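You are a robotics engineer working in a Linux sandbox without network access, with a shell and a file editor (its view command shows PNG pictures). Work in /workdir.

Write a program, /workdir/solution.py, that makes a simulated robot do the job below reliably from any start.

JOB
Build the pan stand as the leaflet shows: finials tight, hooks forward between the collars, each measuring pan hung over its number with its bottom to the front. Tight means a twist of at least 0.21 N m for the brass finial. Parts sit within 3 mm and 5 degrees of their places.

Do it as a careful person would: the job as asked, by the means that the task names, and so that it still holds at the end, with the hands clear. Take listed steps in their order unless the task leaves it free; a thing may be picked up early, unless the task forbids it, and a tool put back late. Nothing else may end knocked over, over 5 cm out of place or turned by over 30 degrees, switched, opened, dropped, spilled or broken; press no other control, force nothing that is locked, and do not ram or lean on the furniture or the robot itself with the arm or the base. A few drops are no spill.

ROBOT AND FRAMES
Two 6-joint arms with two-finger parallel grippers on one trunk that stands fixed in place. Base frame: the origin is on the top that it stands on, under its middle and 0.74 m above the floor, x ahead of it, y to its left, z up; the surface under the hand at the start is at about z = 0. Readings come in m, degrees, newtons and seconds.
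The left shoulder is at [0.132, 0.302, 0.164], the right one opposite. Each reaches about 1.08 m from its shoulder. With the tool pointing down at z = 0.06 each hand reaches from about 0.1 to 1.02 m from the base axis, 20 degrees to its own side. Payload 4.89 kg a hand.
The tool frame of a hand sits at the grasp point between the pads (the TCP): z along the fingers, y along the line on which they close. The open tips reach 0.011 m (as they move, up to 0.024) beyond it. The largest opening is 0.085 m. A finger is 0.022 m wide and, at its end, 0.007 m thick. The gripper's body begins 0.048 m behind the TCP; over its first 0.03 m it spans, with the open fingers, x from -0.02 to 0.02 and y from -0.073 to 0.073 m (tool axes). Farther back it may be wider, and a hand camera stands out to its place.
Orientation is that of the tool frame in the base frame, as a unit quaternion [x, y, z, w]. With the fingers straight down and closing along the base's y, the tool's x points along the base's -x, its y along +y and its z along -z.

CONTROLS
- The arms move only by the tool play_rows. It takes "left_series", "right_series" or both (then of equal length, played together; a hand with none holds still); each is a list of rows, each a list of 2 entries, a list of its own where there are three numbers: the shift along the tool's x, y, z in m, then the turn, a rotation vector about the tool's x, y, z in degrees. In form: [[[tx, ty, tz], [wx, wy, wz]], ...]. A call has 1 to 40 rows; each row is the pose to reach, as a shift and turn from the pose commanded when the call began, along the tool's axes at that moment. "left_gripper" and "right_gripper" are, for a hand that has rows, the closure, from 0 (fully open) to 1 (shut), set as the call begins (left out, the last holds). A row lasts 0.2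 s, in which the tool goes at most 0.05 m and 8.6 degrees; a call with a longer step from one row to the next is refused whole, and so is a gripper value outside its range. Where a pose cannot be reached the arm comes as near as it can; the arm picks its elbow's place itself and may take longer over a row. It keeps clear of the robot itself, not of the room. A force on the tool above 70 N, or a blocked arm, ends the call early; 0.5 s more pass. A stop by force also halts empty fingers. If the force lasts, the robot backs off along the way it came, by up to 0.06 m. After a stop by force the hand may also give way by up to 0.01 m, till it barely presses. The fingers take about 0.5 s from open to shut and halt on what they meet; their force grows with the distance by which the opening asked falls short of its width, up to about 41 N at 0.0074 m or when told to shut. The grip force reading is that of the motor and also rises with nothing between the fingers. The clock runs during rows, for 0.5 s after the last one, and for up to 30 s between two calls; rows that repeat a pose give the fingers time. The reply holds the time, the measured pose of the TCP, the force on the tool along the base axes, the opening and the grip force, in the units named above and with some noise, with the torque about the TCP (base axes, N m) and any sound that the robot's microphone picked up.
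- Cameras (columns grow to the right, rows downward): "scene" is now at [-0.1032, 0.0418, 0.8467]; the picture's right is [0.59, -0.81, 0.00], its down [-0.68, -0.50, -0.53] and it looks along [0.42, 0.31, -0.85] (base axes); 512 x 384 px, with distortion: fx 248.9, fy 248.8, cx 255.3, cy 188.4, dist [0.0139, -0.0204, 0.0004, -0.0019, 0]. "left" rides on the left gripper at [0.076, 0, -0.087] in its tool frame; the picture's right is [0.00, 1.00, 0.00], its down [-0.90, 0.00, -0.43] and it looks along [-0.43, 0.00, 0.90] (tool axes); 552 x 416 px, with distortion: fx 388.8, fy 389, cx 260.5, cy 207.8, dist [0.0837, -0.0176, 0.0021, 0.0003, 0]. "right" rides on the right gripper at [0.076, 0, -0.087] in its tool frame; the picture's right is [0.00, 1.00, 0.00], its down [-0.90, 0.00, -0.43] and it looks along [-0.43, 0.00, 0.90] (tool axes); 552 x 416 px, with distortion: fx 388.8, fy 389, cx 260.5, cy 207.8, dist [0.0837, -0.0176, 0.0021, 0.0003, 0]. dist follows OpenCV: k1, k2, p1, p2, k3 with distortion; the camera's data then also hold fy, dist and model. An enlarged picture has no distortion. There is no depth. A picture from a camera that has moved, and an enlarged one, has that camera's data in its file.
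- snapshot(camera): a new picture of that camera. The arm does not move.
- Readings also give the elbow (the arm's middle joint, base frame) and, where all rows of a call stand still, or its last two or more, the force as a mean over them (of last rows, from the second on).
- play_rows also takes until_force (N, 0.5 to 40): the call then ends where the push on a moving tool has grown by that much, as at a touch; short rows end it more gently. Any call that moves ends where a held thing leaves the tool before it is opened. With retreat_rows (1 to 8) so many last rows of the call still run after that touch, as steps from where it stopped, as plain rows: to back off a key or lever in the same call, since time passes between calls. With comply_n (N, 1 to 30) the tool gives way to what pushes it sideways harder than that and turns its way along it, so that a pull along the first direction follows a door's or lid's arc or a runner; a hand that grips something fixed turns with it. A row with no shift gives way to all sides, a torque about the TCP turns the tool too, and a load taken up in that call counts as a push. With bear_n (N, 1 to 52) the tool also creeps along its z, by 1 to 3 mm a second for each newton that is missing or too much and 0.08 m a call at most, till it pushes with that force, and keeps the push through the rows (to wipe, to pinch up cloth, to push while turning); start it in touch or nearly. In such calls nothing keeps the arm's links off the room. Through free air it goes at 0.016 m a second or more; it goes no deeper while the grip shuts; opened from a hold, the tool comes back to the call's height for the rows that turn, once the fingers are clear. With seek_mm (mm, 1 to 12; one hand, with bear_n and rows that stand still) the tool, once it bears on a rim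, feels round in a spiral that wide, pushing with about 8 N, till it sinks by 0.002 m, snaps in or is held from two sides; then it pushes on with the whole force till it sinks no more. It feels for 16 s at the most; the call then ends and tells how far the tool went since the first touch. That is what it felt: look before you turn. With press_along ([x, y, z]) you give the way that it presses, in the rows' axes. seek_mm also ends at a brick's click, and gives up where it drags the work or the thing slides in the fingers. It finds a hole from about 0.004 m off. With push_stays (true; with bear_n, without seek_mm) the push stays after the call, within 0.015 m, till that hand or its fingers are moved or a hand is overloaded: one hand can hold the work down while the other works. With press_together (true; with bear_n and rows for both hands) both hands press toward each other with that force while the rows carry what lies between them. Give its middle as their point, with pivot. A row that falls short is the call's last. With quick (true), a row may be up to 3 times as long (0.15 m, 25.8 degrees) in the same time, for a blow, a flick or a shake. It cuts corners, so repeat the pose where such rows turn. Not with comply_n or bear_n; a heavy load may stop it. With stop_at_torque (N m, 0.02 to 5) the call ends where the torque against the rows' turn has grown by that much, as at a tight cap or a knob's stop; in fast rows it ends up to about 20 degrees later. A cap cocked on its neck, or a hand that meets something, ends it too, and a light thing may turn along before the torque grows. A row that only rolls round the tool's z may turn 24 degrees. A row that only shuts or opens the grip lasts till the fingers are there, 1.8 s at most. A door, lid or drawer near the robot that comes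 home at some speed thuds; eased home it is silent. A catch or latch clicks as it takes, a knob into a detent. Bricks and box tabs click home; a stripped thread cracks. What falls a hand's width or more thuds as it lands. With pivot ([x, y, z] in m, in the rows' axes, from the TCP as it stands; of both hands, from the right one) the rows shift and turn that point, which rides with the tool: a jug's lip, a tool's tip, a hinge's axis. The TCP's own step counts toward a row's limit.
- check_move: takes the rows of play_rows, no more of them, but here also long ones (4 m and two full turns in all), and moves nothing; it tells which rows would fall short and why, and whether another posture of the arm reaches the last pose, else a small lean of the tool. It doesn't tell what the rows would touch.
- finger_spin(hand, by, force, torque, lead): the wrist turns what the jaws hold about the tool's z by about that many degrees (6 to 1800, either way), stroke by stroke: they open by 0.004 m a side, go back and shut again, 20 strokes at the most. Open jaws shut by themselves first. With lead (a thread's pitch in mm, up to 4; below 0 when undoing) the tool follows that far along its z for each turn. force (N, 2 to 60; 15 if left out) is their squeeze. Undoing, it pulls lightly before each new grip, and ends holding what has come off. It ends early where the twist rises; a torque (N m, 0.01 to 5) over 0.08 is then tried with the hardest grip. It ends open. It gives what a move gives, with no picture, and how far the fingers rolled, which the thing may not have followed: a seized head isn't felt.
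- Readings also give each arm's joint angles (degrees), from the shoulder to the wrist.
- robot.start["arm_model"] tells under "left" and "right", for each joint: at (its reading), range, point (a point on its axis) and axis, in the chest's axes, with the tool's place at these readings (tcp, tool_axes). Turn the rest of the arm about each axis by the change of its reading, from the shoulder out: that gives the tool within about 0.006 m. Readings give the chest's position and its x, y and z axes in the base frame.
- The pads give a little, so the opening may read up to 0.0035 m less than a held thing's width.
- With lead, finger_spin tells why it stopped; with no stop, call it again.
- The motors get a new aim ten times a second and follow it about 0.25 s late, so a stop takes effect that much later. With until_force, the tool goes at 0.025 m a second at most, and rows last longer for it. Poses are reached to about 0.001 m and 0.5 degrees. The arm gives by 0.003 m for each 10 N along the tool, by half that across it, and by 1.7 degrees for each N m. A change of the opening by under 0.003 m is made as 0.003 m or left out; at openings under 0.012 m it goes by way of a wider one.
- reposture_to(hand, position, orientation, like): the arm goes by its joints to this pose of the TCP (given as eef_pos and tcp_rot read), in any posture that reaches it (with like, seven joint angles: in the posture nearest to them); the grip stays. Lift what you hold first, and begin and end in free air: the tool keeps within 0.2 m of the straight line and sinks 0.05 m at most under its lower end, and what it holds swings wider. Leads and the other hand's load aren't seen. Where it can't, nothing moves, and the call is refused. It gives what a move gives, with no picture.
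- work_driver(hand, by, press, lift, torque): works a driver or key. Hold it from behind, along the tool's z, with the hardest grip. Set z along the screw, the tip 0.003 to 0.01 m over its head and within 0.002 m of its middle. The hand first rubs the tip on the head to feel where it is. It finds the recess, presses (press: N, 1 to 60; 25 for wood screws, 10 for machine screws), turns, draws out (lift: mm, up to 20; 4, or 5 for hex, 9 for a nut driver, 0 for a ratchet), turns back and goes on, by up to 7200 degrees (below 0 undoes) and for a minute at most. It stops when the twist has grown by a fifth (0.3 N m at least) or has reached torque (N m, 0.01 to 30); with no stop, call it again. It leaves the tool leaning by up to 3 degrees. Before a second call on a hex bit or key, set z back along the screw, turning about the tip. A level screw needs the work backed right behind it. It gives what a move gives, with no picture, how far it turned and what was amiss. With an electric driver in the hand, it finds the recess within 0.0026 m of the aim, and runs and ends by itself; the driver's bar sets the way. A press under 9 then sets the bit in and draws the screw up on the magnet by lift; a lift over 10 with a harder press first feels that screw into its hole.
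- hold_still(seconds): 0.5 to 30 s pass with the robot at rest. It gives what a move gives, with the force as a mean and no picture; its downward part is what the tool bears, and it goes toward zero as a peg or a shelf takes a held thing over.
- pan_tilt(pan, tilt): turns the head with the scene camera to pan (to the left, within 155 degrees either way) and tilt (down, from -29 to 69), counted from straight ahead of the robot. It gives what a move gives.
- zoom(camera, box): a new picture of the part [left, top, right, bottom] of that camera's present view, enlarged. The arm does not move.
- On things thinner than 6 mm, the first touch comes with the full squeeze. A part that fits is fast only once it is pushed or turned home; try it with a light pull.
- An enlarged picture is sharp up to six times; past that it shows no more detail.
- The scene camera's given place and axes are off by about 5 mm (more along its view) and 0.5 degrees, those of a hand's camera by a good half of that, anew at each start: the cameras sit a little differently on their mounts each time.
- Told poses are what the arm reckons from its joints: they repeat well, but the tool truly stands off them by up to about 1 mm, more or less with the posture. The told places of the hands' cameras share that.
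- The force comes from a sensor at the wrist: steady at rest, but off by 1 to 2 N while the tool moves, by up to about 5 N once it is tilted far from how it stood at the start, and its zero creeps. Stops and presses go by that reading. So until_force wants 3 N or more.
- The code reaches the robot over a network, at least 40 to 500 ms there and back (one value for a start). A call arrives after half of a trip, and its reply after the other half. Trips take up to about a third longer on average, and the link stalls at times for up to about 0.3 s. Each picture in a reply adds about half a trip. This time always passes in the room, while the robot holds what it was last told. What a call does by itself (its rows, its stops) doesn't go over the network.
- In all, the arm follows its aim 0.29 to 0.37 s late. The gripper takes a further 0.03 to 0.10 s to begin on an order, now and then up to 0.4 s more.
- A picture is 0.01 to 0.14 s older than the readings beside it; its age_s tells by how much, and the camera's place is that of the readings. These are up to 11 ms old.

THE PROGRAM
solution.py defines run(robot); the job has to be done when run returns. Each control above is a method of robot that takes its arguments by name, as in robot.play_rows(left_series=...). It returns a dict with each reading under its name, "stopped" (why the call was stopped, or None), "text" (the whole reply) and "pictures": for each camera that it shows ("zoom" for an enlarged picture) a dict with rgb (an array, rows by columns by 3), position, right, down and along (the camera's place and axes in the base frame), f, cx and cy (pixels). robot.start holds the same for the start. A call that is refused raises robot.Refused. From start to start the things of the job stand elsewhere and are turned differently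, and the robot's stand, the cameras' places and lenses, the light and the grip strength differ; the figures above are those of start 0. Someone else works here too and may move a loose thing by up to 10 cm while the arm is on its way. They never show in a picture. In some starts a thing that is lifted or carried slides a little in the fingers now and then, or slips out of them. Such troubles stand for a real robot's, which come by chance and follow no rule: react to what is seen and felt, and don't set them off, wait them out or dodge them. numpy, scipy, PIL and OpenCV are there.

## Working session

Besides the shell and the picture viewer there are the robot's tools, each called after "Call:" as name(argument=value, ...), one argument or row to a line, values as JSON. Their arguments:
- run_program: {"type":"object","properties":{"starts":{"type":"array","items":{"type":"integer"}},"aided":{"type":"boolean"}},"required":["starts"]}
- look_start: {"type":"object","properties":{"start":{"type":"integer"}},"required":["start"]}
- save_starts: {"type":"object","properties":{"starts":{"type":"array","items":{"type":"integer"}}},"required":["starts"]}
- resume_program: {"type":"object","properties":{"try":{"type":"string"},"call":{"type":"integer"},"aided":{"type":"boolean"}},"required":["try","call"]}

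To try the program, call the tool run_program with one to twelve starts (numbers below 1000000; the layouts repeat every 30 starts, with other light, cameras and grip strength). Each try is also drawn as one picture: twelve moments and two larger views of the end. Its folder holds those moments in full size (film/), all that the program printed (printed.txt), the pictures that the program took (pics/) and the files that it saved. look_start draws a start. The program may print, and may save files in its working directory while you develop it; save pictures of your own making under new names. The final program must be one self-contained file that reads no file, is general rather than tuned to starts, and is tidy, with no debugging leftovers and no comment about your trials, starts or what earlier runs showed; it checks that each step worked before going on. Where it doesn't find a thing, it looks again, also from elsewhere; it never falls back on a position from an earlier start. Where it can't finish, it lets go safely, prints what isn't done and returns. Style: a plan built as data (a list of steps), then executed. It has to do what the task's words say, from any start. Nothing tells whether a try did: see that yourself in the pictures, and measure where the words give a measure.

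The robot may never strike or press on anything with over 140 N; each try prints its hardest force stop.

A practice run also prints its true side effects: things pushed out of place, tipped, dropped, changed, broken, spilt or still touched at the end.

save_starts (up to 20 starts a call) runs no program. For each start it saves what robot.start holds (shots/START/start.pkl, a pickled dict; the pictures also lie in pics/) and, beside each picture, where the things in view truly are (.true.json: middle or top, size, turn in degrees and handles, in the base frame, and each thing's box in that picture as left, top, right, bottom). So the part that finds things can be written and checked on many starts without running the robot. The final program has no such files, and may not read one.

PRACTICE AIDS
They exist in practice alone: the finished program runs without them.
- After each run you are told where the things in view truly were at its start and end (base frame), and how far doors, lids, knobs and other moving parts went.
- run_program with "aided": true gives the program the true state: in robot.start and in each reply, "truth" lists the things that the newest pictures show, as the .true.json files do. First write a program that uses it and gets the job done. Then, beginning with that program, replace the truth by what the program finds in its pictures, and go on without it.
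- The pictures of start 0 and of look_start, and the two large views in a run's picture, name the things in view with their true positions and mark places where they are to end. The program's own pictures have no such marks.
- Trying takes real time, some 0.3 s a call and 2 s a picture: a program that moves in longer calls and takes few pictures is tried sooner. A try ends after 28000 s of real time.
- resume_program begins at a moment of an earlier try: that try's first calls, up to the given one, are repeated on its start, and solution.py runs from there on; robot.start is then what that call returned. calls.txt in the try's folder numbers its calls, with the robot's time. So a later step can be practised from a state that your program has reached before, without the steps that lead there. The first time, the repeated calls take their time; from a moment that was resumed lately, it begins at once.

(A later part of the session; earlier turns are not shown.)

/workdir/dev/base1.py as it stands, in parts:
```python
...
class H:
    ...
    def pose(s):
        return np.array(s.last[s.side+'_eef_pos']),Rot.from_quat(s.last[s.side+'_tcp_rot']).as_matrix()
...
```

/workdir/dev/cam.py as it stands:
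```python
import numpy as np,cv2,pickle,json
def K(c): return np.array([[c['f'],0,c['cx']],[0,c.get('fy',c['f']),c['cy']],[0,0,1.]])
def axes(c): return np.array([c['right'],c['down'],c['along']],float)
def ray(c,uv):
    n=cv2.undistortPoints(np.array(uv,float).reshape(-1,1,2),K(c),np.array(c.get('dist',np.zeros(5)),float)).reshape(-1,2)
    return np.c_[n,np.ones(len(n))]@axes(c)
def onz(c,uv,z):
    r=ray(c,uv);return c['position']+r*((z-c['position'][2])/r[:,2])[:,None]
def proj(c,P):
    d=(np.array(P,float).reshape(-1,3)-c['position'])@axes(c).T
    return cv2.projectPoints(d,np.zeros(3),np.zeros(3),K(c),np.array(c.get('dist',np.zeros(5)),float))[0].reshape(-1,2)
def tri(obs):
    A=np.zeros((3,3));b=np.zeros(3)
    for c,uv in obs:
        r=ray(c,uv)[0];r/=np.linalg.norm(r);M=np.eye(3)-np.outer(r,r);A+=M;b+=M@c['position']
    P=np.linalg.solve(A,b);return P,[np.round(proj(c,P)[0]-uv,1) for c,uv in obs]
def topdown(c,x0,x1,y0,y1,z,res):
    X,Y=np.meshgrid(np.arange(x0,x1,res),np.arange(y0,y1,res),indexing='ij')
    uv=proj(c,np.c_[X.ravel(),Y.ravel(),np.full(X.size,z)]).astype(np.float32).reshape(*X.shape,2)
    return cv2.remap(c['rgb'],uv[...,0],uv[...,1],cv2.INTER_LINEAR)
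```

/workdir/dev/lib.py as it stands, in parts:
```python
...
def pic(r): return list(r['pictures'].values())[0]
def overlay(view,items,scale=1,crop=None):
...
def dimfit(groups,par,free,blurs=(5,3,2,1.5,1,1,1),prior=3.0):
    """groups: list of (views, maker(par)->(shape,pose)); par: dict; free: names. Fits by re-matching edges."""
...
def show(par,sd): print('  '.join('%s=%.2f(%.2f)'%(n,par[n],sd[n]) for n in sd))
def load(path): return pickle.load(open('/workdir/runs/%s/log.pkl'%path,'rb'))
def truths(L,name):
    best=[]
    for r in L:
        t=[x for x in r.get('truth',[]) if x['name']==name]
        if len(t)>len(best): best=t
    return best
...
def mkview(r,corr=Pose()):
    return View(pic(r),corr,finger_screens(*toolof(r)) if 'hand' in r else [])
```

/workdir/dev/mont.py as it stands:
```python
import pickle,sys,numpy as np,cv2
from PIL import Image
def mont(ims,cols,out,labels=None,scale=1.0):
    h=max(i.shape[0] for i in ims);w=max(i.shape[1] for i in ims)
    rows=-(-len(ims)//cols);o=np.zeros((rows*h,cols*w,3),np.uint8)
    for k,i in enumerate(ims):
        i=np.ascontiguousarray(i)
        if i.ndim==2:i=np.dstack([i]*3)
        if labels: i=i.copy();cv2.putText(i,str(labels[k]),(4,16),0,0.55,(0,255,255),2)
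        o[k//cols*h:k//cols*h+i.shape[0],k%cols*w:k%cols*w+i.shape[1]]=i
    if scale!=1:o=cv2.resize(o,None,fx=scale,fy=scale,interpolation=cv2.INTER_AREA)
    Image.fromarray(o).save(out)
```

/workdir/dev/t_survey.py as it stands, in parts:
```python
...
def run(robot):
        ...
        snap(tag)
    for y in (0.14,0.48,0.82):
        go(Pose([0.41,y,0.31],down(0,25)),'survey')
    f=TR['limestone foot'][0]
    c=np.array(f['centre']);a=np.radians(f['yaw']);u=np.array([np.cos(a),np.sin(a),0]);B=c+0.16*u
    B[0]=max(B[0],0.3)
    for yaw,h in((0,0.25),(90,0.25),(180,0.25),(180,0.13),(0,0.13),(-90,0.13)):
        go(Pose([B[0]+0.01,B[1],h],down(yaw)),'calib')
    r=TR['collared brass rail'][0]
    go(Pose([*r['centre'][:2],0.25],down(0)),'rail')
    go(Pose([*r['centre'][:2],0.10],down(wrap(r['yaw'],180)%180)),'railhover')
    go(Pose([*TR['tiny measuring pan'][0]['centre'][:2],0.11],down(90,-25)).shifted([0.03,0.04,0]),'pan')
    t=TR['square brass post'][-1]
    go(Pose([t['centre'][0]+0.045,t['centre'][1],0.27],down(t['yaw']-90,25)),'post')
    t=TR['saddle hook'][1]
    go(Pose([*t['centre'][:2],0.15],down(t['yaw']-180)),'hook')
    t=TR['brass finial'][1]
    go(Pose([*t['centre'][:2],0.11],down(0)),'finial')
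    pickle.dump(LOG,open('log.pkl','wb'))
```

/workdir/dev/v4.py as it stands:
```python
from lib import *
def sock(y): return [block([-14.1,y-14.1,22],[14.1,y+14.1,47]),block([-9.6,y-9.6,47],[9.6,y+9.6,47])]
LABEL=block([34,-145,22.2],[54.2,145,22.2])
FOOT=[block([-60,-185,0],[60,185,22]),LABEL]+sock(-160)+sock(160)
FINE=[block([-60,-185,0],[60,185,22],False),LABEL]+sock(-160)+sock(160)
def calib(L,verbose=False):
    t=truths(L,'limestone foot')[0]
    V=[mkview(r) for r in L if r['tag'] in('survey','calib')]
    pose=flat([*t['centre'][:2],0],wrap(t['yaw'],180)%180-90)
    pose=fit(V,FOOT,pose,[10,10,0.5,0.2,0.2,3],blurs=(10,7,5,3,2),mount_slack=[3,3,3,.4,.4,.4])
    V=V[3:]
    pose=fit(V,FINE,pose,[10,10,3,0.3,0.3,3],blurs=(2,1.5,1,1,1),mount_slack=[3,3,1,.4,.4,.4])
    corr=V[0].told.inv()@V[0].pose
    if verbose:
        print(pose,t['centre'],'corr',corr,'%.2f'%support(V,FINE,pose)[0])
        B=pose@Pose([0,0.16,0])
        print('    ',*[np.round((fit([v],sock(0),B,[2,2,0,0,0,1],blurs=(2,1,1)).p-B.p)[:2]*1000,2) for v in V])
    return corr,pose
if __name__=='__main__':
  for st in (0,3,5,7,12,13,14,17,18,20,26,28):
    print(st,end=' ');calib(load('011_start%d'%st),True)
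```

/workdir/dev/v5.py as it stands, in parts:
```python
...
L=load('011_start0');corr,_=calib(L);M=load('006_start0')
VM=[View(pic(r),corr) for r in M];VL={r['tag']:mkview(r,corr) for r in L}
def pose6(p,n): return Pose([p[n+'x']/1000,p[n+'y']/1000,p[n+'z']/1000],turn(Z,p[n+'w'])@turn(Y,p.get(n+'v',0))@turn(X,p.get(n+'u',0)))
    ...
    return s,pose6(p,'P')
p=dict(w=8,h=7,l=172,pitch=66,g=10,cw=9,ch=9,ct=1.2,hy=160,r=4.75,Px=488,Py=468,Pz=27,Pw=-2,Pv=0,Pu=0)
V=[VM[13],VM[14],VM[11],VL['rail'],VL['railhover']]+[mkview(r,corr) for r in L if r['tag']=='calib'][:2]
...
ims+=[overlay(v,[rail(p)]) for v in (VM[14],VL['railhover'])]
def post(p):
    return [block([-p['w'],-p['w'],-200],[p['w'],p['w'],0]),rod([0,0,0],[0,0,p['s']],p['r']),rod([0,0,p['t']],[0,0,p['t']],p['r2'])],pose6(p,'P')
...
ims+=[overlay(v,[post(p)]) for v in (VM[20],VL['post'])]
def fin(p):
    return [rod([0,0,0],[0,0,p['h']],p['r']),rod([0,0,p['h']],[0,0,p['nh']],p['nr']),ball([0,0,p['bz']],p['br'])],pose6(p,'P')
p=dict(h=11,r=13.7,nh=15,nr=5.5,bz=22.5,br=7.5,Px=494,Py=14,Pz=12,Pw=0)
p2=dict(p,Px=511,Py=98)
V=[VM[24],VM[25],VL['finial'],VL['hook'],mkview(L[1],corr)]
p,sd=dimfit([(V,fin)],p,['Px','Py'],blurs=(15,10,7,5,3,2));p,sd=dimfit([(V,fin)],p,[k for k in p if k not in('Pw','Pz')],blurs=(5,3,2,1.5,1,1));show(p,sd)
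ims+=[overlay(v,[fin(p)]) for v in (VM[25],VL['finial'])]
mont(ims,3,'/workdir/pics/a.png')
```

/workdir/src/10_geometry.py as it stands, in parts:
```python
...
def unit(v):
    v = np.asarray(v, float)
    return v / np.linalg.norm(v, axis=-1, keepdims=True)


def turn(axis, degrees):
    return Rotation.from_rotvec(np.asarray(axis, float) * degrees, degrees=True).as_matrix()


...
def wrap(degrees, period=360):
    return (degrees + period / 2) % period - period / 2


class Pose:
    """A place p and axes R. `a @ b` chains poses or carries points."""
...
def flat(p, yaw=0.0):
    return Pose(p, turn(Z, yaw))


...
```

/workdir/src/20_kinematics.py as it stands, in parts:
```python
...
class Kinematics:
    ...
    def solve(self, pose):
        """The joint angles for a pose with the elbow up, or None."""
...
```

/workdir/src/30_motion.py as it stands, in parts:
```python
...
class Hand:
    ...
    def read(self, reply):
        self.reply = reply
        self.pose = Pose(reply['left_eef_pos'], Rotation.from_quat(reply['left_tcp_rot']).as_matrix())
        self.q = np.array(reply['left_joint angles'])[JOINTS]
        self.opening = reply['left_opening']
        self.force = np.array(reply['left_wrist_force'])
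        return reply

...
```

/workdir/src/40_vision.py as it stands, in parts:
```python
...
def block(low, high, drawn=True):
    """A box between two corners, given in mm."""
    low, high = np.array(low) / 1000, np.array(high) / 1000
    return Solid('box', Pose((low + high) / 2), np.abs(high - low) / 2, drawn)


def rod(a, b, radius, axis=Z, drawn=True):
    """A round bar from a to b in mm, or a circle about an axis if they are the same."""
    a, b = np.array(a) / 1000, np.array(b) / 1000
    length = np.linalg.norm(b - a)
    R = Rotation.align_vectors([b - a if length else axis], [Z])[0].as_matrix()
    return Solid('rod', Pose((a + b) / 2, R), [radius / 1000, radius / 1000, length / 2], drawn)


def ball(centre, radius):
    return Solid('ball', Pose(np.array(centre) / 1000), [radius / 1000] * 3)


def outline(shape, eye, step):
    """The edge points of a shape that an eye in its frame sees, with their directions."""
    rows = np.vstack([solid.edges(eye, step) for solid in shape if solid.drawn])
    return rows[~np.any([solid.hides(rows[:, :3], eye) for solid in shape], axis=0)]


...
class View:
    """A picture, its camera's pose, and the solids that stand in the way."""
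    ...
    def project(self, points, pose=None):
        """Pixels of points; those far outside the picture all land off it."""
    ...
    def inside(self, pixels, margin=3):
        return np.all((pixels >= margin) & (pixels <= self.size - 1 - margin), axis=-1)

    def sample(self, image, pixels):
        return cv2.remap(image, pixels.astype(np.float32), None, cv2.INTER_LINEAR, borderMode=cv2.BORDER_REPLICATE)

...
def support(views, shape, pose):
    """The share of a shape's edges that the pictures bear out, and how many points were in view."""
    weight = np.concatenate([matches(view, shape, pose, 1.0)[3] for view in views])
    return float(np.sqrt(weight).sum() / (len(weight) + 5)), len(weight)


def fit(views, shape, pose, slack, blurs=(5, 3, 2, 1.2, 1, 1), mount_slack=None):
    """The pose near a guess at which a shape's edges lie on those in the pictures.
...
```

View /workdir/pics/a.png

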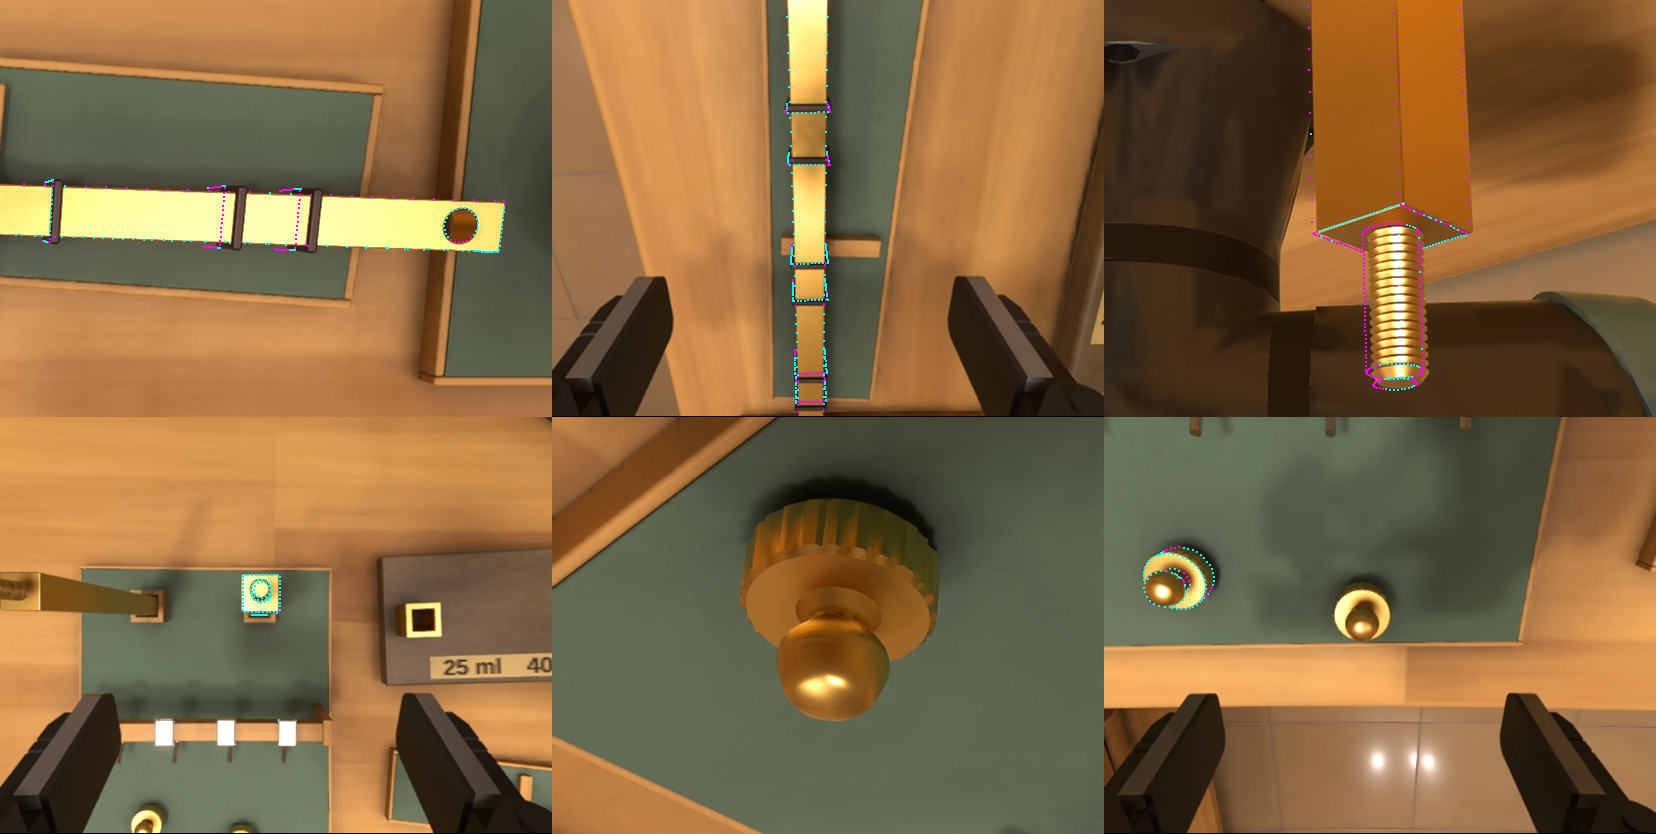

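```bash
cd /workdir; python3 - <<'E'
s=open('dev/v5.py').read()
s=s.replace("pitch=66,g=10,cw=9,ch=9,ct=1.2","pitch=72,g=10,cw=9,ch=9,ct=1.2")
s=s[:s.index("def post(p)")]+'''
def fin(p):
    return [rod([0,0,0],[0,0,p['h']],p['r']),rod([0,0,p['h']],[0,0,p['nh']],p['nr']),ball([0,0,p['bz']],p['br'])],pose6(p,'P')
p=dict(h=11,r=13.7,nh=14,nr=5.5,bz=22.5,br=7.5,Px=511,Py=97,Pz=13,Pw=0)
V=[VM[24],VM[25],VL['finial'],mkview(L[1],corr)]
p,sd=dimfit([(V,fin)],p,['Px','Py','Pz'],blurs=(15,10,7,5,3,2));p,sd=dimfit([(V,fin)],p,[k for k in p if k not in('Pw',)],blurs=(8,5,3,2,1.5,1,1));show(p,sd)
ims+=[overlay(v,[fin(p)]) for v in (VM[25],)]
def pan(p):
    return [rod([0,0,0],[0,0,0],p['r']),rod([0,0,-p['h']],[0,0,-1],p['r2']),block([p['r2'],-p['w'],-p['h']],[p['c']-p['ro']+1.5,p['w'],-p['h']+p['t']]),rod([p['c'],0,-p['h']],[p['c'],0,-p['h']+p['t']],p['ro']),rod([p['c'],0,-p['h']+p['t']],[p['c'],0,-p['h']+p['t']],p['ri'])],pose6(p,'P')
p=dict(r=27,r2=29,h=34,w=6,c=81,ro=12,ri=6.5,t=2,Px=488,Py=698,Pz=47,Pw=180)
V=VM[6:13]
p,sd=dimfit([(V,pan)],p,[k for k in p if k[0]=='P'],blurs=(15,10,7,5,3,2));p,sd=dimfit([(V,pan)],p,list(p),blurs=(5,3,2,1.5,1,1));show(p,sd)
ims+=[overlay(v,[pan(p)]) for v in (VM[7],VM[9],VM[11])]
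print([(t['name'],t['centre'],t['size'],t['yaw']) for t in L[3]['truth'] if 'measuring' in t['name']])
V=[VM[12],VM[8],VL['pan']]+[mkview(r,corr) for r in L if r['tag'] in('survey','calib')]
for n,r,h in(('tiny',20,24),('small',23,28),('medium',26,32),('large',29,34)):
    t=truths(L,n+' measuring pan')[0]
    q=dict(p,r=r-p['r2']+p['r'],r2=r,h=h,c=p['c']+r-29,Px=t['centre'][0]*1000+32,Py=t['centre'][1]*1000-2,Pz=13+h,Pw=t['yaw']+270)
    q,sd=dimfit([(V,pan)],q,[k for k in p if k[0]=='P'],blurs=(10,7,5,3,2));q,sd=dimfit([(V,pan)],q,[k for k in p if k!='t'],blurs=(3,2,1.5,1,1));show(q,sd)
mont(ims,3,'/workdir/pics/a.png')
'''
open('dev/v5.py','w').write(s)
E
cd dev; python3 v5.py
```

```text
w=6.97(0.04)  h=6.92(0.15)  l=171.77(0.08)  pitch=71.91(0.04)  g=10.50(0.03)  cw=8.80(0.05)  ch=8.99(0.20)  ct=1.55(0.03)  hy=160.20(0.10)  r=4.79(0.06)  Px=487.92(0.05)  Py=467.56(0.05)  Pz=28.68(0.16)  Pw=-2.00(0.02)  Pv=-0.50(0.36)  Pu=0.08(0.05)
h=11.60(0.13)  r=13.91(0.03)  nh=12.62(0.13)  nr=6.09(0.03)  bz=22.02(0.13)  br=7.50(0.04)  Px=510.39(0.07)  Py=96.28(0.08)  Pz=16.09(0.15)
r=27.65(0.04)  r2=28.18(0.03)  h=34.86(0.10)  w=5.49(0.02)  c=80.74(0.06)  ro=10.82(0.03)  ri=6.57(0.04)  t=2.68(0.10)  Px=487.08(0.03)  Py=697.83(0.03)  Pz=48.80(0.05)  Pw=180.07(0.03)
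[('tiny measuring pan', [0.298, 0.7, 0.024], [0.04, 0.104, 0.024], -90.0), ('small measuring pan', [0.456, 0.8, 0.026], [0.046, 0.109, 0.028], -90.0), ('medium measuring pan', [0.298, 0.8, 0.028], [0.052, 0.115, 0.033], -90.0), ('large measuring pan', [0.456, 0.7, 0.029], [0.058, 0.122, 0.034], -90.0)]
r=18.86(0.05)  r2=19.59(0.04)  h=23.93(0.13)  w=5.46(0.05)  c=71.83(0.08)  ro=10.64(0.06)  ri=6.55(0.07)  Px=329.21(0.04)  Py=697.21(0.07)  Pz=38.20(0.09)  Pw=179.55(0.08)
r=21.85(0.12)  r2=22.10(0.11)  h=28.64(0.20)  w=5.72(0.10)  c=74.77(0.18)  ro=10.76(0.11)  ri=6.47(0.15)  Px=487.52(0.12)  Py=797.49(0.11)  Pz=42.49(0.17)  Pw=179.76(0.14)
r=25.03(0.09)  r2=25.73(0.07)  h=32.73(0.14)  w=5.62(0.10)  c=78.07(0.17)  ro=10.89(0.12)  ri=6.40(0.16)  Px=329.41(0.07)  Py=797.31(0.11)  Pz=46.86(0.11)  Pw=179.75(0.13)
r=27.75(0.08)  r2=28.02(0.08)  h=34.55(0.15)  w=5.68(0.09)  c=80.77(0.11)  ro=10.80(0.07)  ri=6.65(0.09)  Px=487.42(0.08)  Py=697.43(0.10)  Pz=48.39(0.11)  Pw=179.78(0.09)
```

View /workdir/pics/a.png

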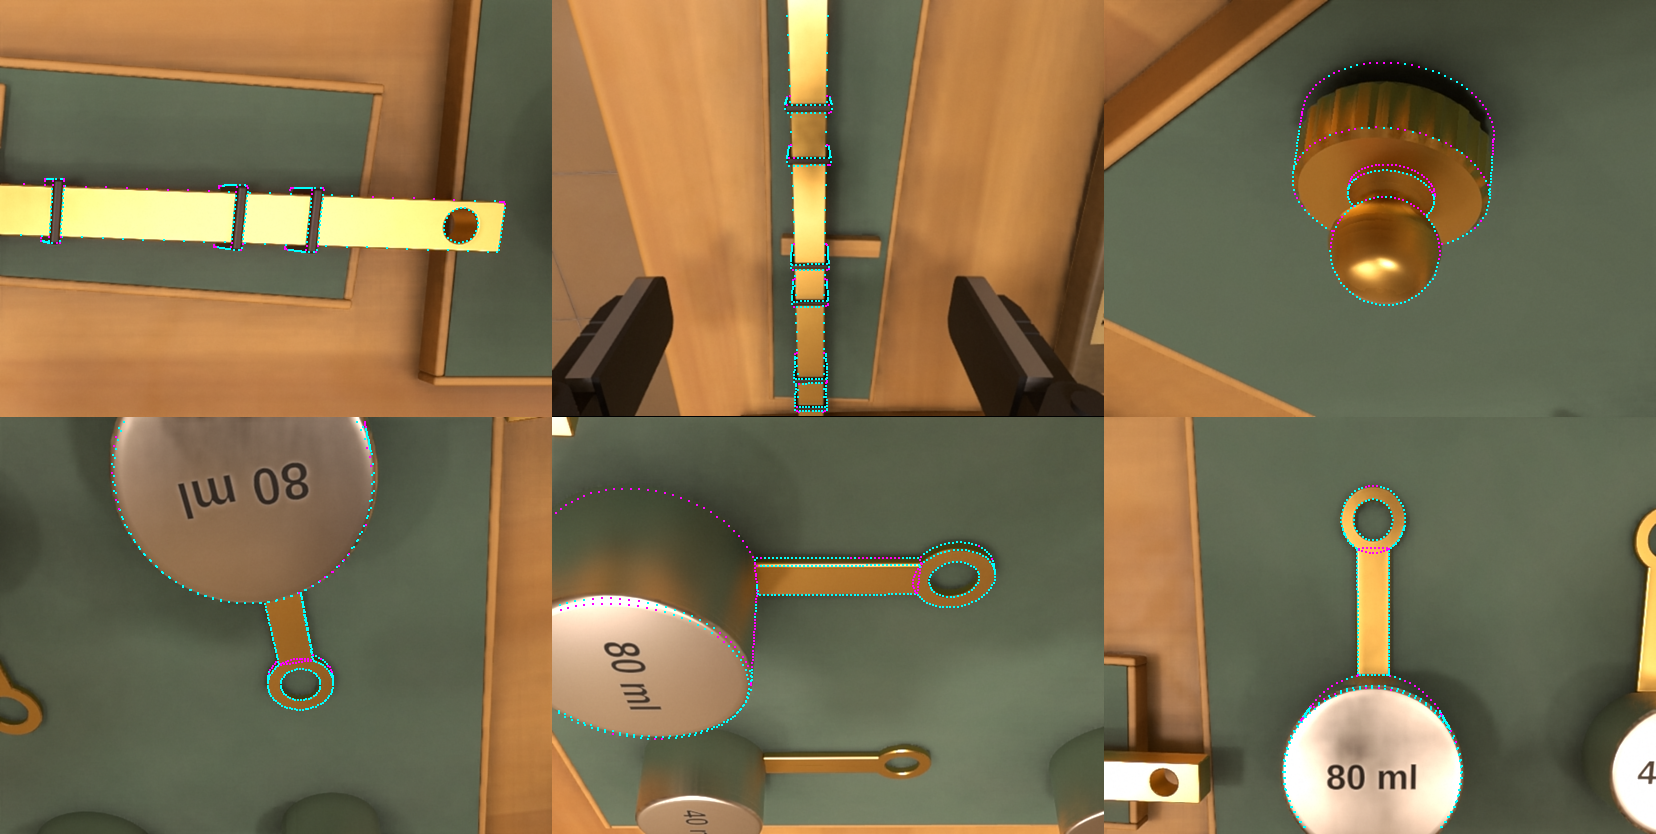

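```bash
cd /workdir; cat > dev/v6.py <<'E'
from lib import *
from v4 import calib
import cam
L=load('011_start0');corr,_=calib(L);M=load('006_start0')
VM=[View(pic(r),corr) for r in M];VL={r['tag']:mkview(r,corr) for r in L}
def pose6(p,n): return Pose([p[n+'x']/1000,p[n+'y']/1000,p[n+'z']/1000],turn(Z,p[n+'w'])@turn(Y,p.get(n+'v',0))@turn(X,p.get(n+'u',0)))
def tri(obs):
    A=np.zeros((3,3));b=np.zeros(3)
    for v,uv in obs:
        r=unit(v.pose.R@np.r_[(np.array(uv)-v.centre)/v.f,1]);Mm=np.eye(3)-np.outer(r,r);A+=Mm;b+=Mm@v.pose.p
    return np.linalg.solve(A,b)*1000
a,b=VM[22],VM[27]
o=np.array([0,417]);o2=np.array([1104,417])
for n,p,q in(('tip',(213,517),(1274,580)),('low',(268,514),(1347,541)),('knee',(298,566),(1402,565)),('root',(303,683),(1420,666)),('tipB',(38,626),(1259,734))):
    print(n,tri([(a,np.array(p)-o),(b,np.array(q)-o2)]))
print([t['centre'] for t in truths(L,'saddle hook')])
def hook(p,dy=0):
    w=p['w'];d=p['d'];t=p['t']
    s=[block([-d,-w,-t],[d,w,0]),block([d-t,-w,-p['fl']],[d,w,0]),block([-d,-w,-p['bl']],[-d+t,w,0])]
    pts=[[p['x0'],0,p['z0']],[p['x0'],0,p['z1']],[p['x2'],0,p['z2']],[p['x3'],0,p['z3']]]
    s+=[rod(u,v,p['r']) for u,v in zip(pts,pts[1:])]
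    s+=[block([-7,-30,-t-14],[7,30,-t],False)]
    return s,pose6(p,'P')
p=dict(w=7,d=9.6,t=2,fl=26,bl=14,x0=11,z0=-14,z1=-42,x2=22,z2=-51,x3=38,z3=-40,r=1.75,Px=399.5,Py=-10.5,Pz=77,Pw=1,Pv=0,Pu=0)
V=[VM[21],VM[22],VM[26],VM[27],VL['hook']]
p,sd=dimfit([(V,hook)],p,['Px','Py','Pz'],blurs=(10,7,5,3,2));show(p,sd)
mont([overlay(v,[hook(p)]) for v in (VM[22],VM[27],VL['hook'])],3,'/workdir/pics/a.png')
E
cd dev; python3 v6.py
```

```text
tip [410.301  91.513 -22.519]
low [386.169  94.086 -42.283]
knee [370.611  97.124 -36.186]
root [373.514  95.838   4.505]
tipB [412.938 147.882 -14.463]
[[0.414, -0.008, 0.049], [0.413, 0.04, 0.049], [0.412, 0.088, 0.049], [0.411, 0.136, 0.049]]
Px=398.23(0.06)  Py=-10.96(0.09)  Pz=77.14(0.10)
```

View /workdir/pics/a.png

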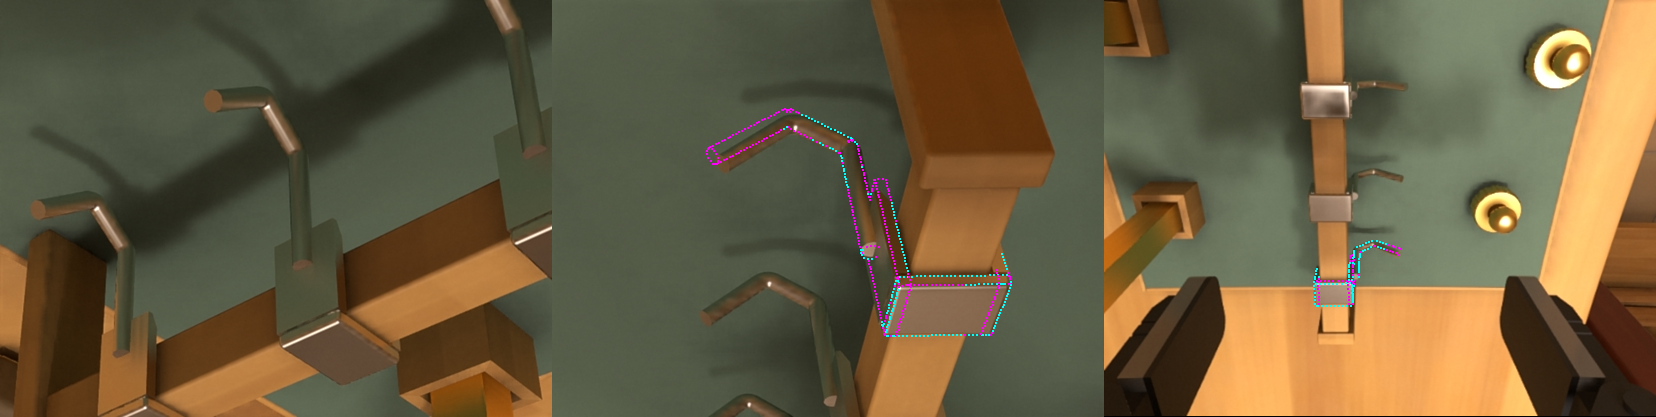

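```bash
cd /workdir; python3 - <<'E'
s=open('dev/v6.py').read()
s=s[:s.index("a,b=VM[22]")]+'''
def hook(p,n):
    w=p['w'];d=p['d'];t=p['t']
    s=[block([-d,-w,-t],[d,w,0]),block([d-t,-w+.1,-p['fl']],[d-.1,w-.1,-.5]),block([-d+.1,-w+.1,-p['bl']],[-d+t,w-.1,-.5])]
    pts=[[p['x0'],0,p['z0']],[p['x1'],0,p['z1']],[p['x2'],0,p['z2']],[p['x3'],0,p['z3']]]
    s+=[rod(u,v,p['r']) for u,v in zip(pts,pts[1:])]
    s+=[block([-7,-60,-t-14],[7,60,-t],False)]
    return s,pose6(p,n)
p=dict(w=7,d=9.6,t=2,fl=24,bl=14,x0=11,x1=11,z0=-14,z1=-42,x2=22,z2=-50,x3=37,z3=-37,r=1.75)
dims=list(p)
for k,n in enumerate('ABCD'): p.update({n+'x':398.2-k*0.85,n+'y':-11+48*k,n+'z':77.1,n+'w':1,n+'u':0,n+'v':0})
V=[VM[21],VM[22],VM[26],VM[27],VL['hook'],VL['post']]
G=[(V,lambda p,n=n:hook(p,n)) for n in 'ABCD']
pos=[n+c for n in 'ABCD' for c in 'xyz']
p,sd=dimfit(G,p,pos,blurs=(10,7,5,3,2))
p,sd=dimfit(G,p,pos+dims,blurs=(6,5,4,3,2,2,1.5,1.5));
p,sd=dimfit(G,p,list(p),blurs=(2,2,1.5,1.5));show(p,sd)
ims=[overlay(v,[hook(p,n) for n in 'ABCD']) for v in (VM[22],VM[27],VL['hook'])]
def board(p):
    a,b=p['a'],p['b']
    s=[block([-a,-b,0],[a,b,p['h']]),block([-p['ai'],-p['bi'],p['h']],[p['ai'],p['bi'],p['h']])]
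    s+=[block([-7,-p['bl'],59],[7,p['bl'],73])]
    for k in(-1,1):
        s+=[block([p['hx']-p['hw'],k*p['hy']-p['hw'],12],[p['hx']+p['hw'],k*p['hy']+p['hw'],p['hh']]),block([p['hx']-p['hi'],k*p['hy']-p['hi'],p['hh']],[p['hx']+p['hi'],k*p['hy']+p['hi'],p['hh']])]
        s+=[block([p['hx']-8,k*p['hy']-8,12],[p['hx']+8,k*p['hy']+8,212],False)]
        s+=[block([-10,k*p['ey']-4,12],[10,k*p['ey']+4,p['eh']])]
    return s,pose6(p,'P')
p=dict(a=138,b=118,h=12,ai=135,bi=115,bl=100,hx=-100,hy=50,hw=13,hi=9,hh=37,ey=104,eh=73,Px=397.5,Py=61,Pz=1.8,Pw=1)
V=[VM[21],VM[23],VM[26],VM[17],VL['hook'],VL['post'],mkview(L[1],corr)]
p,sd=dimfit([(V,board)],p,['Px','Py','Pw'],blurs=(7,5,3,2));p,sd=dimfit([(V,board)],p,[k for k in p if k!='Pz'],blurs=(7,5,3,2,1.5,1,1),prior=5);show(p,sd)
ims+=[overlay(v,[board(p)]) for v in (VM[21],VM[23],V[-1])]
mont(ims,3,'/workdir/pics/a.png')
'''
open('dev/v6.py','w').write(s)
E
cd dev; python3 v6.py
```

```text
w=6.69(0.04)  d=9.41(0.04)  t=2.37(0.06)  fl=23.29(0.14)  bl=14.69(2.77)  x0=10.35(0.10)  x1=10.21(0.17)  z0=-14.69(0.12)  z1=-41.59(0.20)  x2=20.79(0.23)  z2=-49.79(0.16)  x3=35.81(0.15)  z3=-37.75(0.16)  r=1.94(0.02)  Ax=398.52(0.07)  Ay=-10.85(0.11)  Az=77.20(0.10)  Aw=1.19(0.34)  Au=-0.13(0.22)  Av=0.00(0.24)  Bx=397.79(0.11)  By=36.85(0.08)  Bz=77.11(0.11)  Bw=1.41(0.42)  Bu=0.38(0.22)  Bv=0.16(0.30)  Cx=397.28(0.11)  Cy=84.92(0.08)  Cz=76.85(0.09)  Cw=0.35(0.31)  Cu=0.69(0.23)  Cv=0.21(0.29)  Dx=396.68(0.21)  Dy=132.93(0.22)  Dz=76.93(0.19)  Dw=0.71(0.46)  Du=0.16(0.30)  Dv=0.24(0.36)
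a=135.08(0.05)  b=115.17(0.05)  h=12.23(0.05)  ai=135.09(0.05)  bi=115.17(0.05)  bl=100.00(5.00)  hx=-100.56(0.10)  hy=49.86(0.06)  hw=14.02(0.02)  hi=11.89(0.04)  hh=35.08(0.07)  ey=103.79(0.10)  eh=73.50(0.14)  Px=397.78(0.02)  Py=60.92(0.03)  Pw=0.84(0.02)
```

View /workdir/pics/a.png

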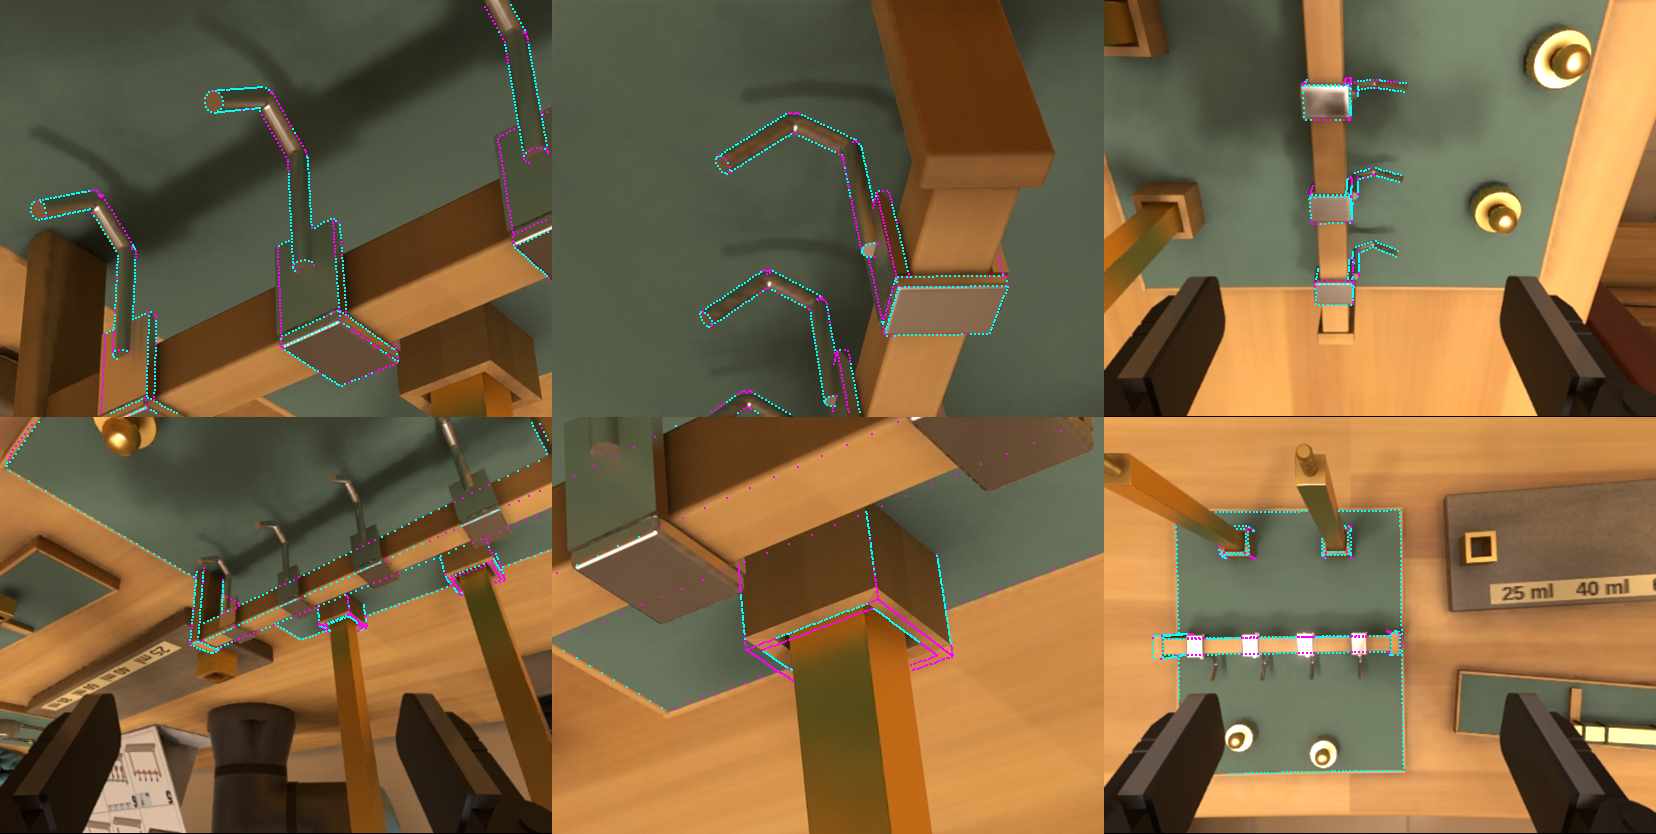

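```bash
cd /workdir; cat >> src/40_vision.py <<'E'


TURNS = 12


def edge_maps(views, xs, ys, z):
    """For each of TURNS directions, how clearly the pictures show such an edge near each cell of a level."""
    fine = [np.linspace(a[0], a[-1], 2 * len(a) - 1) for a in (xs, ys)]
    grid = np.stack([*np.meshgrid(*fine, indexing='ij'), np.full([len(a) for a in fine], z)], -1)
    maps = np.zeros((TURNS, len(xs), len(ys)), np.float32)
    for view in views:
        pixels = view.project(grid)
        seen = view.inside(pixels)
        if not seen.any():
            continue
        level = cv2.GaussianBlur(view.sample(view.rgb, pixels).astype(np.float32), (0, 0), 0.8)
        gy, gx = (cv2.Scharr(level, -1, *d, scale=1 / 32) for d in ((1, 0), (0, 1)))
        c, s = (gx * gx - gy * gy).sum(2), 2 * (gx * gy).sum(2)
        size = np.hypot(c, s) + 1e-6
        strength = np.maximum(np.sqrt(size) - view.grain, 0) * seen
        clear = strength / (strength + 5 * view.grain)
        for k in range(TURNS):
            cos, sin = float(np.cos(2 * np.pi * k / TURNS)), float(np.sin(2 * np.pi * k / TURNS))
            like = clear * np.maximum(-(c * cos + s * sin) / size, 0) ** 4
            maps[k] = np.maximum(maps[k], cv2.dilate(like, np.ones((3, 3)))[::2, ::2])
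    return maps - 0.7 * cv2.blur(maps.mean(0), (5, 5))


def scan(views, shape, centre, reach, yaws, cell, count=4):
    """The likeliest level poses of a shape, seen from above, within reach (along x, y) of a centre."""
    rows = outline(shape, 50 * Z, 1.5 * cell)
    rows = rows[np.abs(rows[:, 5]) < 0.8]
    levels = np.round(rows[:, 2] / (3 * cell))
    pad = int(np.hypot(*rows[:, :2].T).max() / cell) + 2
    nx, ny = (int(r / cell) for r in np.broadcast_to(reach, 2))
    xs, ys = (c + cell * np.arange(-n - pad, n + pad + 1) for c, n in zip(centre, (nx, ny)))
    scores = np.zeros((len(yaws), 2 * nx + 1, 2 * ny + 1), np.float32)
    for level in np.unique(levels):
        part = rows[levels == level]
        maps = edge_maps(views, xs, ys, centre[2] + part[:, 2].mean())
        for score, yaw in zip(scores, yaws):
            cells = np.round(part[:, :3] @ turn(Z, yaw).T / cell).astype(int) + pad
            kinds = np.round((np.degrees(np.arctan2(part[:, 4], part[:, 3])) + yaw) / 180 * TURNS).astype(int) % TURNS
            for (i, j, _), k in zip(cells, kinds):
                score += maps[k, i:i + 2 * nx + 1, j:j + 2 * ny + 1]
    found = []
    for _ in range(count):
        k, i, j = np.unravel_index(scores.argmax(), scores.shape)
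        found.append(flat([xs[i + pad], ys[j + pad], centre[2]], yaws[k]))
        scores[np.abs(wrap(np.array(yaws) - yaws[k])) < 20, max(i - 4, 0):i + 5, max(j - 4, 0):j + 5] = -np.inf
    return found
E
cat > src/50_parts.py <<'E'


# ---------------------------------------------------------------- the parts (shapes in mm, places in m)

def square(x, y, half, low, high):
    return block([x - half, y - half, low], [x + half, y + half, high])


def circle(centre, radius, axis=Z):
    return rod(centre, centre, radius, axis)


def mat(a, b):
    return [block([-a, -b, 12], [a, b, 12])]


def pan(radius, depth):
    """Origin in the middle of the bottom's outside, z out of it, x along the handle."""
    ring, face = radius + 52.3, 2.5 - depth
    return [circle([0, 0, 0], radius - 0.7), rod([0, 0, -depth], [0, 0, -1], radius - 0.5, drawn=False),
            block([radius - 2, -5.5, -depth + 0.1], [ring - 8, 5.5, face - 0.1]),
            rod([ring, 0, -depth], [ring, 0, face], 10.8), circle([ring, 0, face], 6.5)]


SOCKETS = (-160, 160)
SEATS = (-108, -36, 36, 108)
WIRE = np.array([[10.3, 0, -14.7], [10.3, 0, -41.6], [20.8, 0, -49.8], [35.8, 0, -37.8]])
PANS = {'25 ml pan': (19.7, 24), '40 ml pan': (22.6, 28.5), '60 ml pan': (25.8, 32.7), '80 ml pan': (28.5, 34.6)}

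FOOT_MARKS = [block([34, -145, 22.2], [54.2, 145, 22.2])] + \
             [s for y in SOCKETS for s in (square(0, y, 14.1, 22, 47), square(0, y, 9.6, 47, 47))]
FOOT = [block([-59.7, -184.5, 0], [59.7, 184.5, 21.5])] + FOOT_MARKS
POST = [square(0, 0, 7.95, -200, 0), rod([0, 0, -1], [0, 0, 20.4], 3.95), circle([0, 0, 22], 3)]
BAR = [block([-7, -172, -7], [7, 172, 7])] + \
      [block([-8.8, y + d - 1.5, -8.8], [8.8, y + d + 1.5, 8.8]) for y in SEATS for d in (-10.5, 10.5)]
HOLES = [circle([0, y, z], 4.75) for y in SOCKETS for z in (-7, 7)]
RAIL = BAR + HOLES
FINIAL = [rod([0, 0, 2.5], [0, 0, 12], 13.8), ball([0, 0, 22.5], 7.5)]
HOOK = [block([-9.5, -6.8, -2.2], [9.5, 6.8, 0]), block([7.4, -6.7, -23.5], [9.4, 6.7, -0.5]),
        block([-9.4, -6.7, -14.5], [-7.4, 6.7, -0.5])] + [rod(a, b, 1.95) for a, b in zip(WIRE, WIRE[1:])]
HOOK_BOARD = mat(135, 115) + [block([-7, -100, 59], [7, 100, 73])] + [square(-100, y, 14, 12, 36) for y in (-50, 50)]
PAN_BOARD = mat(165, 110)
RAIL_BOARD = mat(30, 185)
E
cat > dev/v7.py <<'E'
from lib import *
def best(V,shape,cands,slack,blurs=(5,3,2,1.2,1)):
    out=[]
    for c in cands:
        p=fit(V,shape,c,slack,blurs);out.append((support(V,shape,p)[0],p))
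    out.sort(key=lambda a:-a[0]);return out
def tp(t,dx=0):
    y=wrap(t['yaw']-90,180);return flat(t['centre'],y)@Pose([dx,0,0])
def rep(name,out,T,t0):
    d=[min(np.hypot(*(p.p-t.p)[:2]) for t in T)*1000 for s,p in out]
    print('  %-10s'%name,' '.join('%.2f@%.0f'%(s,x) for (s,p),x in zip(out,d)),'| dz %.0f dyaw %.1f | %.1fs'%((out[0][1].p[2]-T[0].p[2])*1000,wrap(out[0][1].yaw-T[0].yaw,180),time.time()-t0))
for name in sys.argv[1:]:
    L=load(name);V=[mkview(r) for r in L if r['tag']=='survey'];print(name)
    t0=time.time();o=best(V,FOOT,scan(V,FOOT,[0.3,0.47,0],[0.16,0.22],np.arange(-40,41,2),0.004),[10,10,3,.2,.2,3]);rep('foot',o,[tp(t) for t in truths(L,'limestone foot')],t0)
    t0=time.time();o=best(V,HOOK_BOARD,scan(V,HOOK_BOARD,[0.37,0.12,0],[0.14,0.2],np.arange(-30,31,2),0.004),[10,10,3,.2,.2,3]);rep('hookb',o,[tp(t) for t in truths(L,'hook board')],t0);hb=o[0][1]
    t0=time.time();o=best(V,PAN_BOARD,scan(V,PAN_BOARD,[0.35,0.82,0],[0.14,0.2],np.arange(-30,31,2),0.004),[10,10,3,.2,.2,3]);rep('panb',o,[tp(t) for t in truths(L,'pan board')],t0);pb=o[0][1]
    t0=time.time();o=best(V,RAIL_BOARD,scan(V,RAIL_BOARD,[0.46,0.48,0],[0.12,0.2],np.arange(-30,31,2),0.004),[10,10,3,.2,.2,3]);rep('railb',o,[tp(t) for t in truths(L,'rail board')],t0)
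    t0=time.time();o=best(V,BAR,sum([scan(V,BAR,[0.46,0.48,z],[0.14,0.2],np.arange(-60,61,1.5),0.002,3) for z in (0.009,0.027)],[]),[10,10,10,4,4,3]);rep('rail',o,[tp(t) for t in truths(L,'collared brass rail')],t0)
    t0=time.time();o=best(V,FINIAL,scan(V,FINIAL,hb@[0.09,0,0.012],0.18,[0],0.002,6),[5,5,3,0,0,0]);rep('finial',o,[tp(t) for t in truths(L,'brass finial')],t0)
    for n,k in zip(PANS,('tiny','small','medium','large')):
        t0=time.time();sh=pan(*PANS[n]);o=best(V,sh,scan(V,sh,pb@[0,0,0.012+PANS[n][1]/1000],[0.22,0.18],np.arange(0,360,4),0.002),[5,5,3,1,1,4]);rep(n,o,[tp(t,0.0317) for t in truths(L,k+' measuring pan')],t0)
E
cd dev; python3 v7.py 011_start0 011_start5 011_start20
```

```text
011_start0
  foot       0.75@3 0.53@51 0.47@16 0.44@37 | dz -21 dyaw 0.4 | 0.7s
  hookb      0.67@3 0.39@19 0.35@45 0.30@18 | dz -34 dyaw 0.0 | 0.6s
  panb       0.88@3 0.52@42 0.51@38 0.45@22 | dz -3 dyaw 0.1 | 0.2s
  railb      0.77@5 0.64@19 0.62@44 0.61@15 | dz -10 dyaw -0.1 | 0.2s
  rail       0.62@7 0.62@71 0.60@24 0.59@3 0.56@69 0.47@75 | dz -17 dyaw 0.2 | 2.6s
  finial     0.71@3 0.52@7 0.32@114 0.24@105 0.24@110 0.23@91 | dz -14 dyaw -1.0 | 0.4s
  25 ml pan  0.80@3 0.76@148 0.69@183 0.63@97 | dz 15 dyaw 0.0 | 0.7s
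  40 ml pan  0.86@3 0.75@103 0.63@162 0.62@187 | dz 16 dyaw 0.3 | 0.9s
  60 ml pan  0.82@3 0.77@185 0.66@161 0.57@104 | dz 19 dyaw 0.1 | 0.7s
  80 ml pan  0.83@3 0.60@97 0.56@183 0.52@150 | dz 20 dyaw 0.2 | 0.9s
011_start5
  foot       0.61@1 0.40@16 0.27@95 0.27@91 | dz -23 dyaw -0.2 | 0.7s
  hookb      0.65@3 0.40@26 0.38@29 0.26@229 | dz -36 dyaw -0.6 | 0.5s
  panb       0.80@2 0.55@37 0.48@22 0.37@14 | dz -5 dyaw -0.4 | 0.2s
  railb      0.71@3 0.65@35 0.61@16 0.44@101 | dz -8 dyaw 0.2 | 0.2s
  rail       0.61@3 0.56@4 0.53@2 0.51@19 0.47@70 0.47@7 | dz -1 dyaw 0.4 | 2.6s
  finial     0.73@3 0.68@4 0.25@92 0.23@92 0.23@96 0.18@102 | dz -15 dyaw -5.0 | 0.4s
  25 ml pan  0.69@184 0.67@149 0.67@2 0.59@98 | dz 14 dyaw -0.7 | 0.7s
  40 ml pan  0.84@3 0.67@103 0.62@161 0.55@186 | dz 14 dyaw -0.3 | 0.8s
  60 ml pan  0.78@2 0.66@186 0.65@162 0.47@102 | dz 17 dyaw -0.4 | 0.7s
  80 ml pan  0.72@3 0.59@97 0.56@182 0.44@149 | dz 19 dyaw -0.2 | 0.9s
011_start20
  foot       0.57@3 0.40@24 0.37@19 0.31@39 | dz -24 dyaw 0.0 | 0.7s
  hookb      0.55@5 0.37@12 0.33@22 0.28@40 | dz -36 dyaw -0.6 | 0.5s
  panb       0.83@4 0.56@40 0.56@34 0.31@224 | dz -4 dyaw -0.4 | 0.2s
  railb      0.71@3 0.53@39 0.52@18 0.47@132 | dz -8 dyaw 0.3 | 0.2s
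  rail       0.49@4 0.42@5 0.42@2 0.38@72 0.36@73 0.36@72 | dz -3 dyaw 0.4 | 2.5s
  finial     0.67@5 0.51@5 0.30@101 0.27@106 0.17@96 0.16@87 | dz -15 dyaw -77.0 | 0.4s
  25 ml pan  0.80@3 0.74@188 0.63@152 0.58@101 | dz 13 dyaw -0.5 | 0.7s
  40 ml pan  0.81@4 0.64@101 0.58@157 0.57@181 | dz 15 dyaw -0.8 | 0.9s
  60 ml pan  0.76@4 0.70@165 0.65@188 0.54@100 | dz 18 dyaw -0.9 | 0.7s
  80 ml pan  0.85@3 0.67@101 0.60@183 0.51@146 | dz 18 dyaw -0.5 | 0.9s
```

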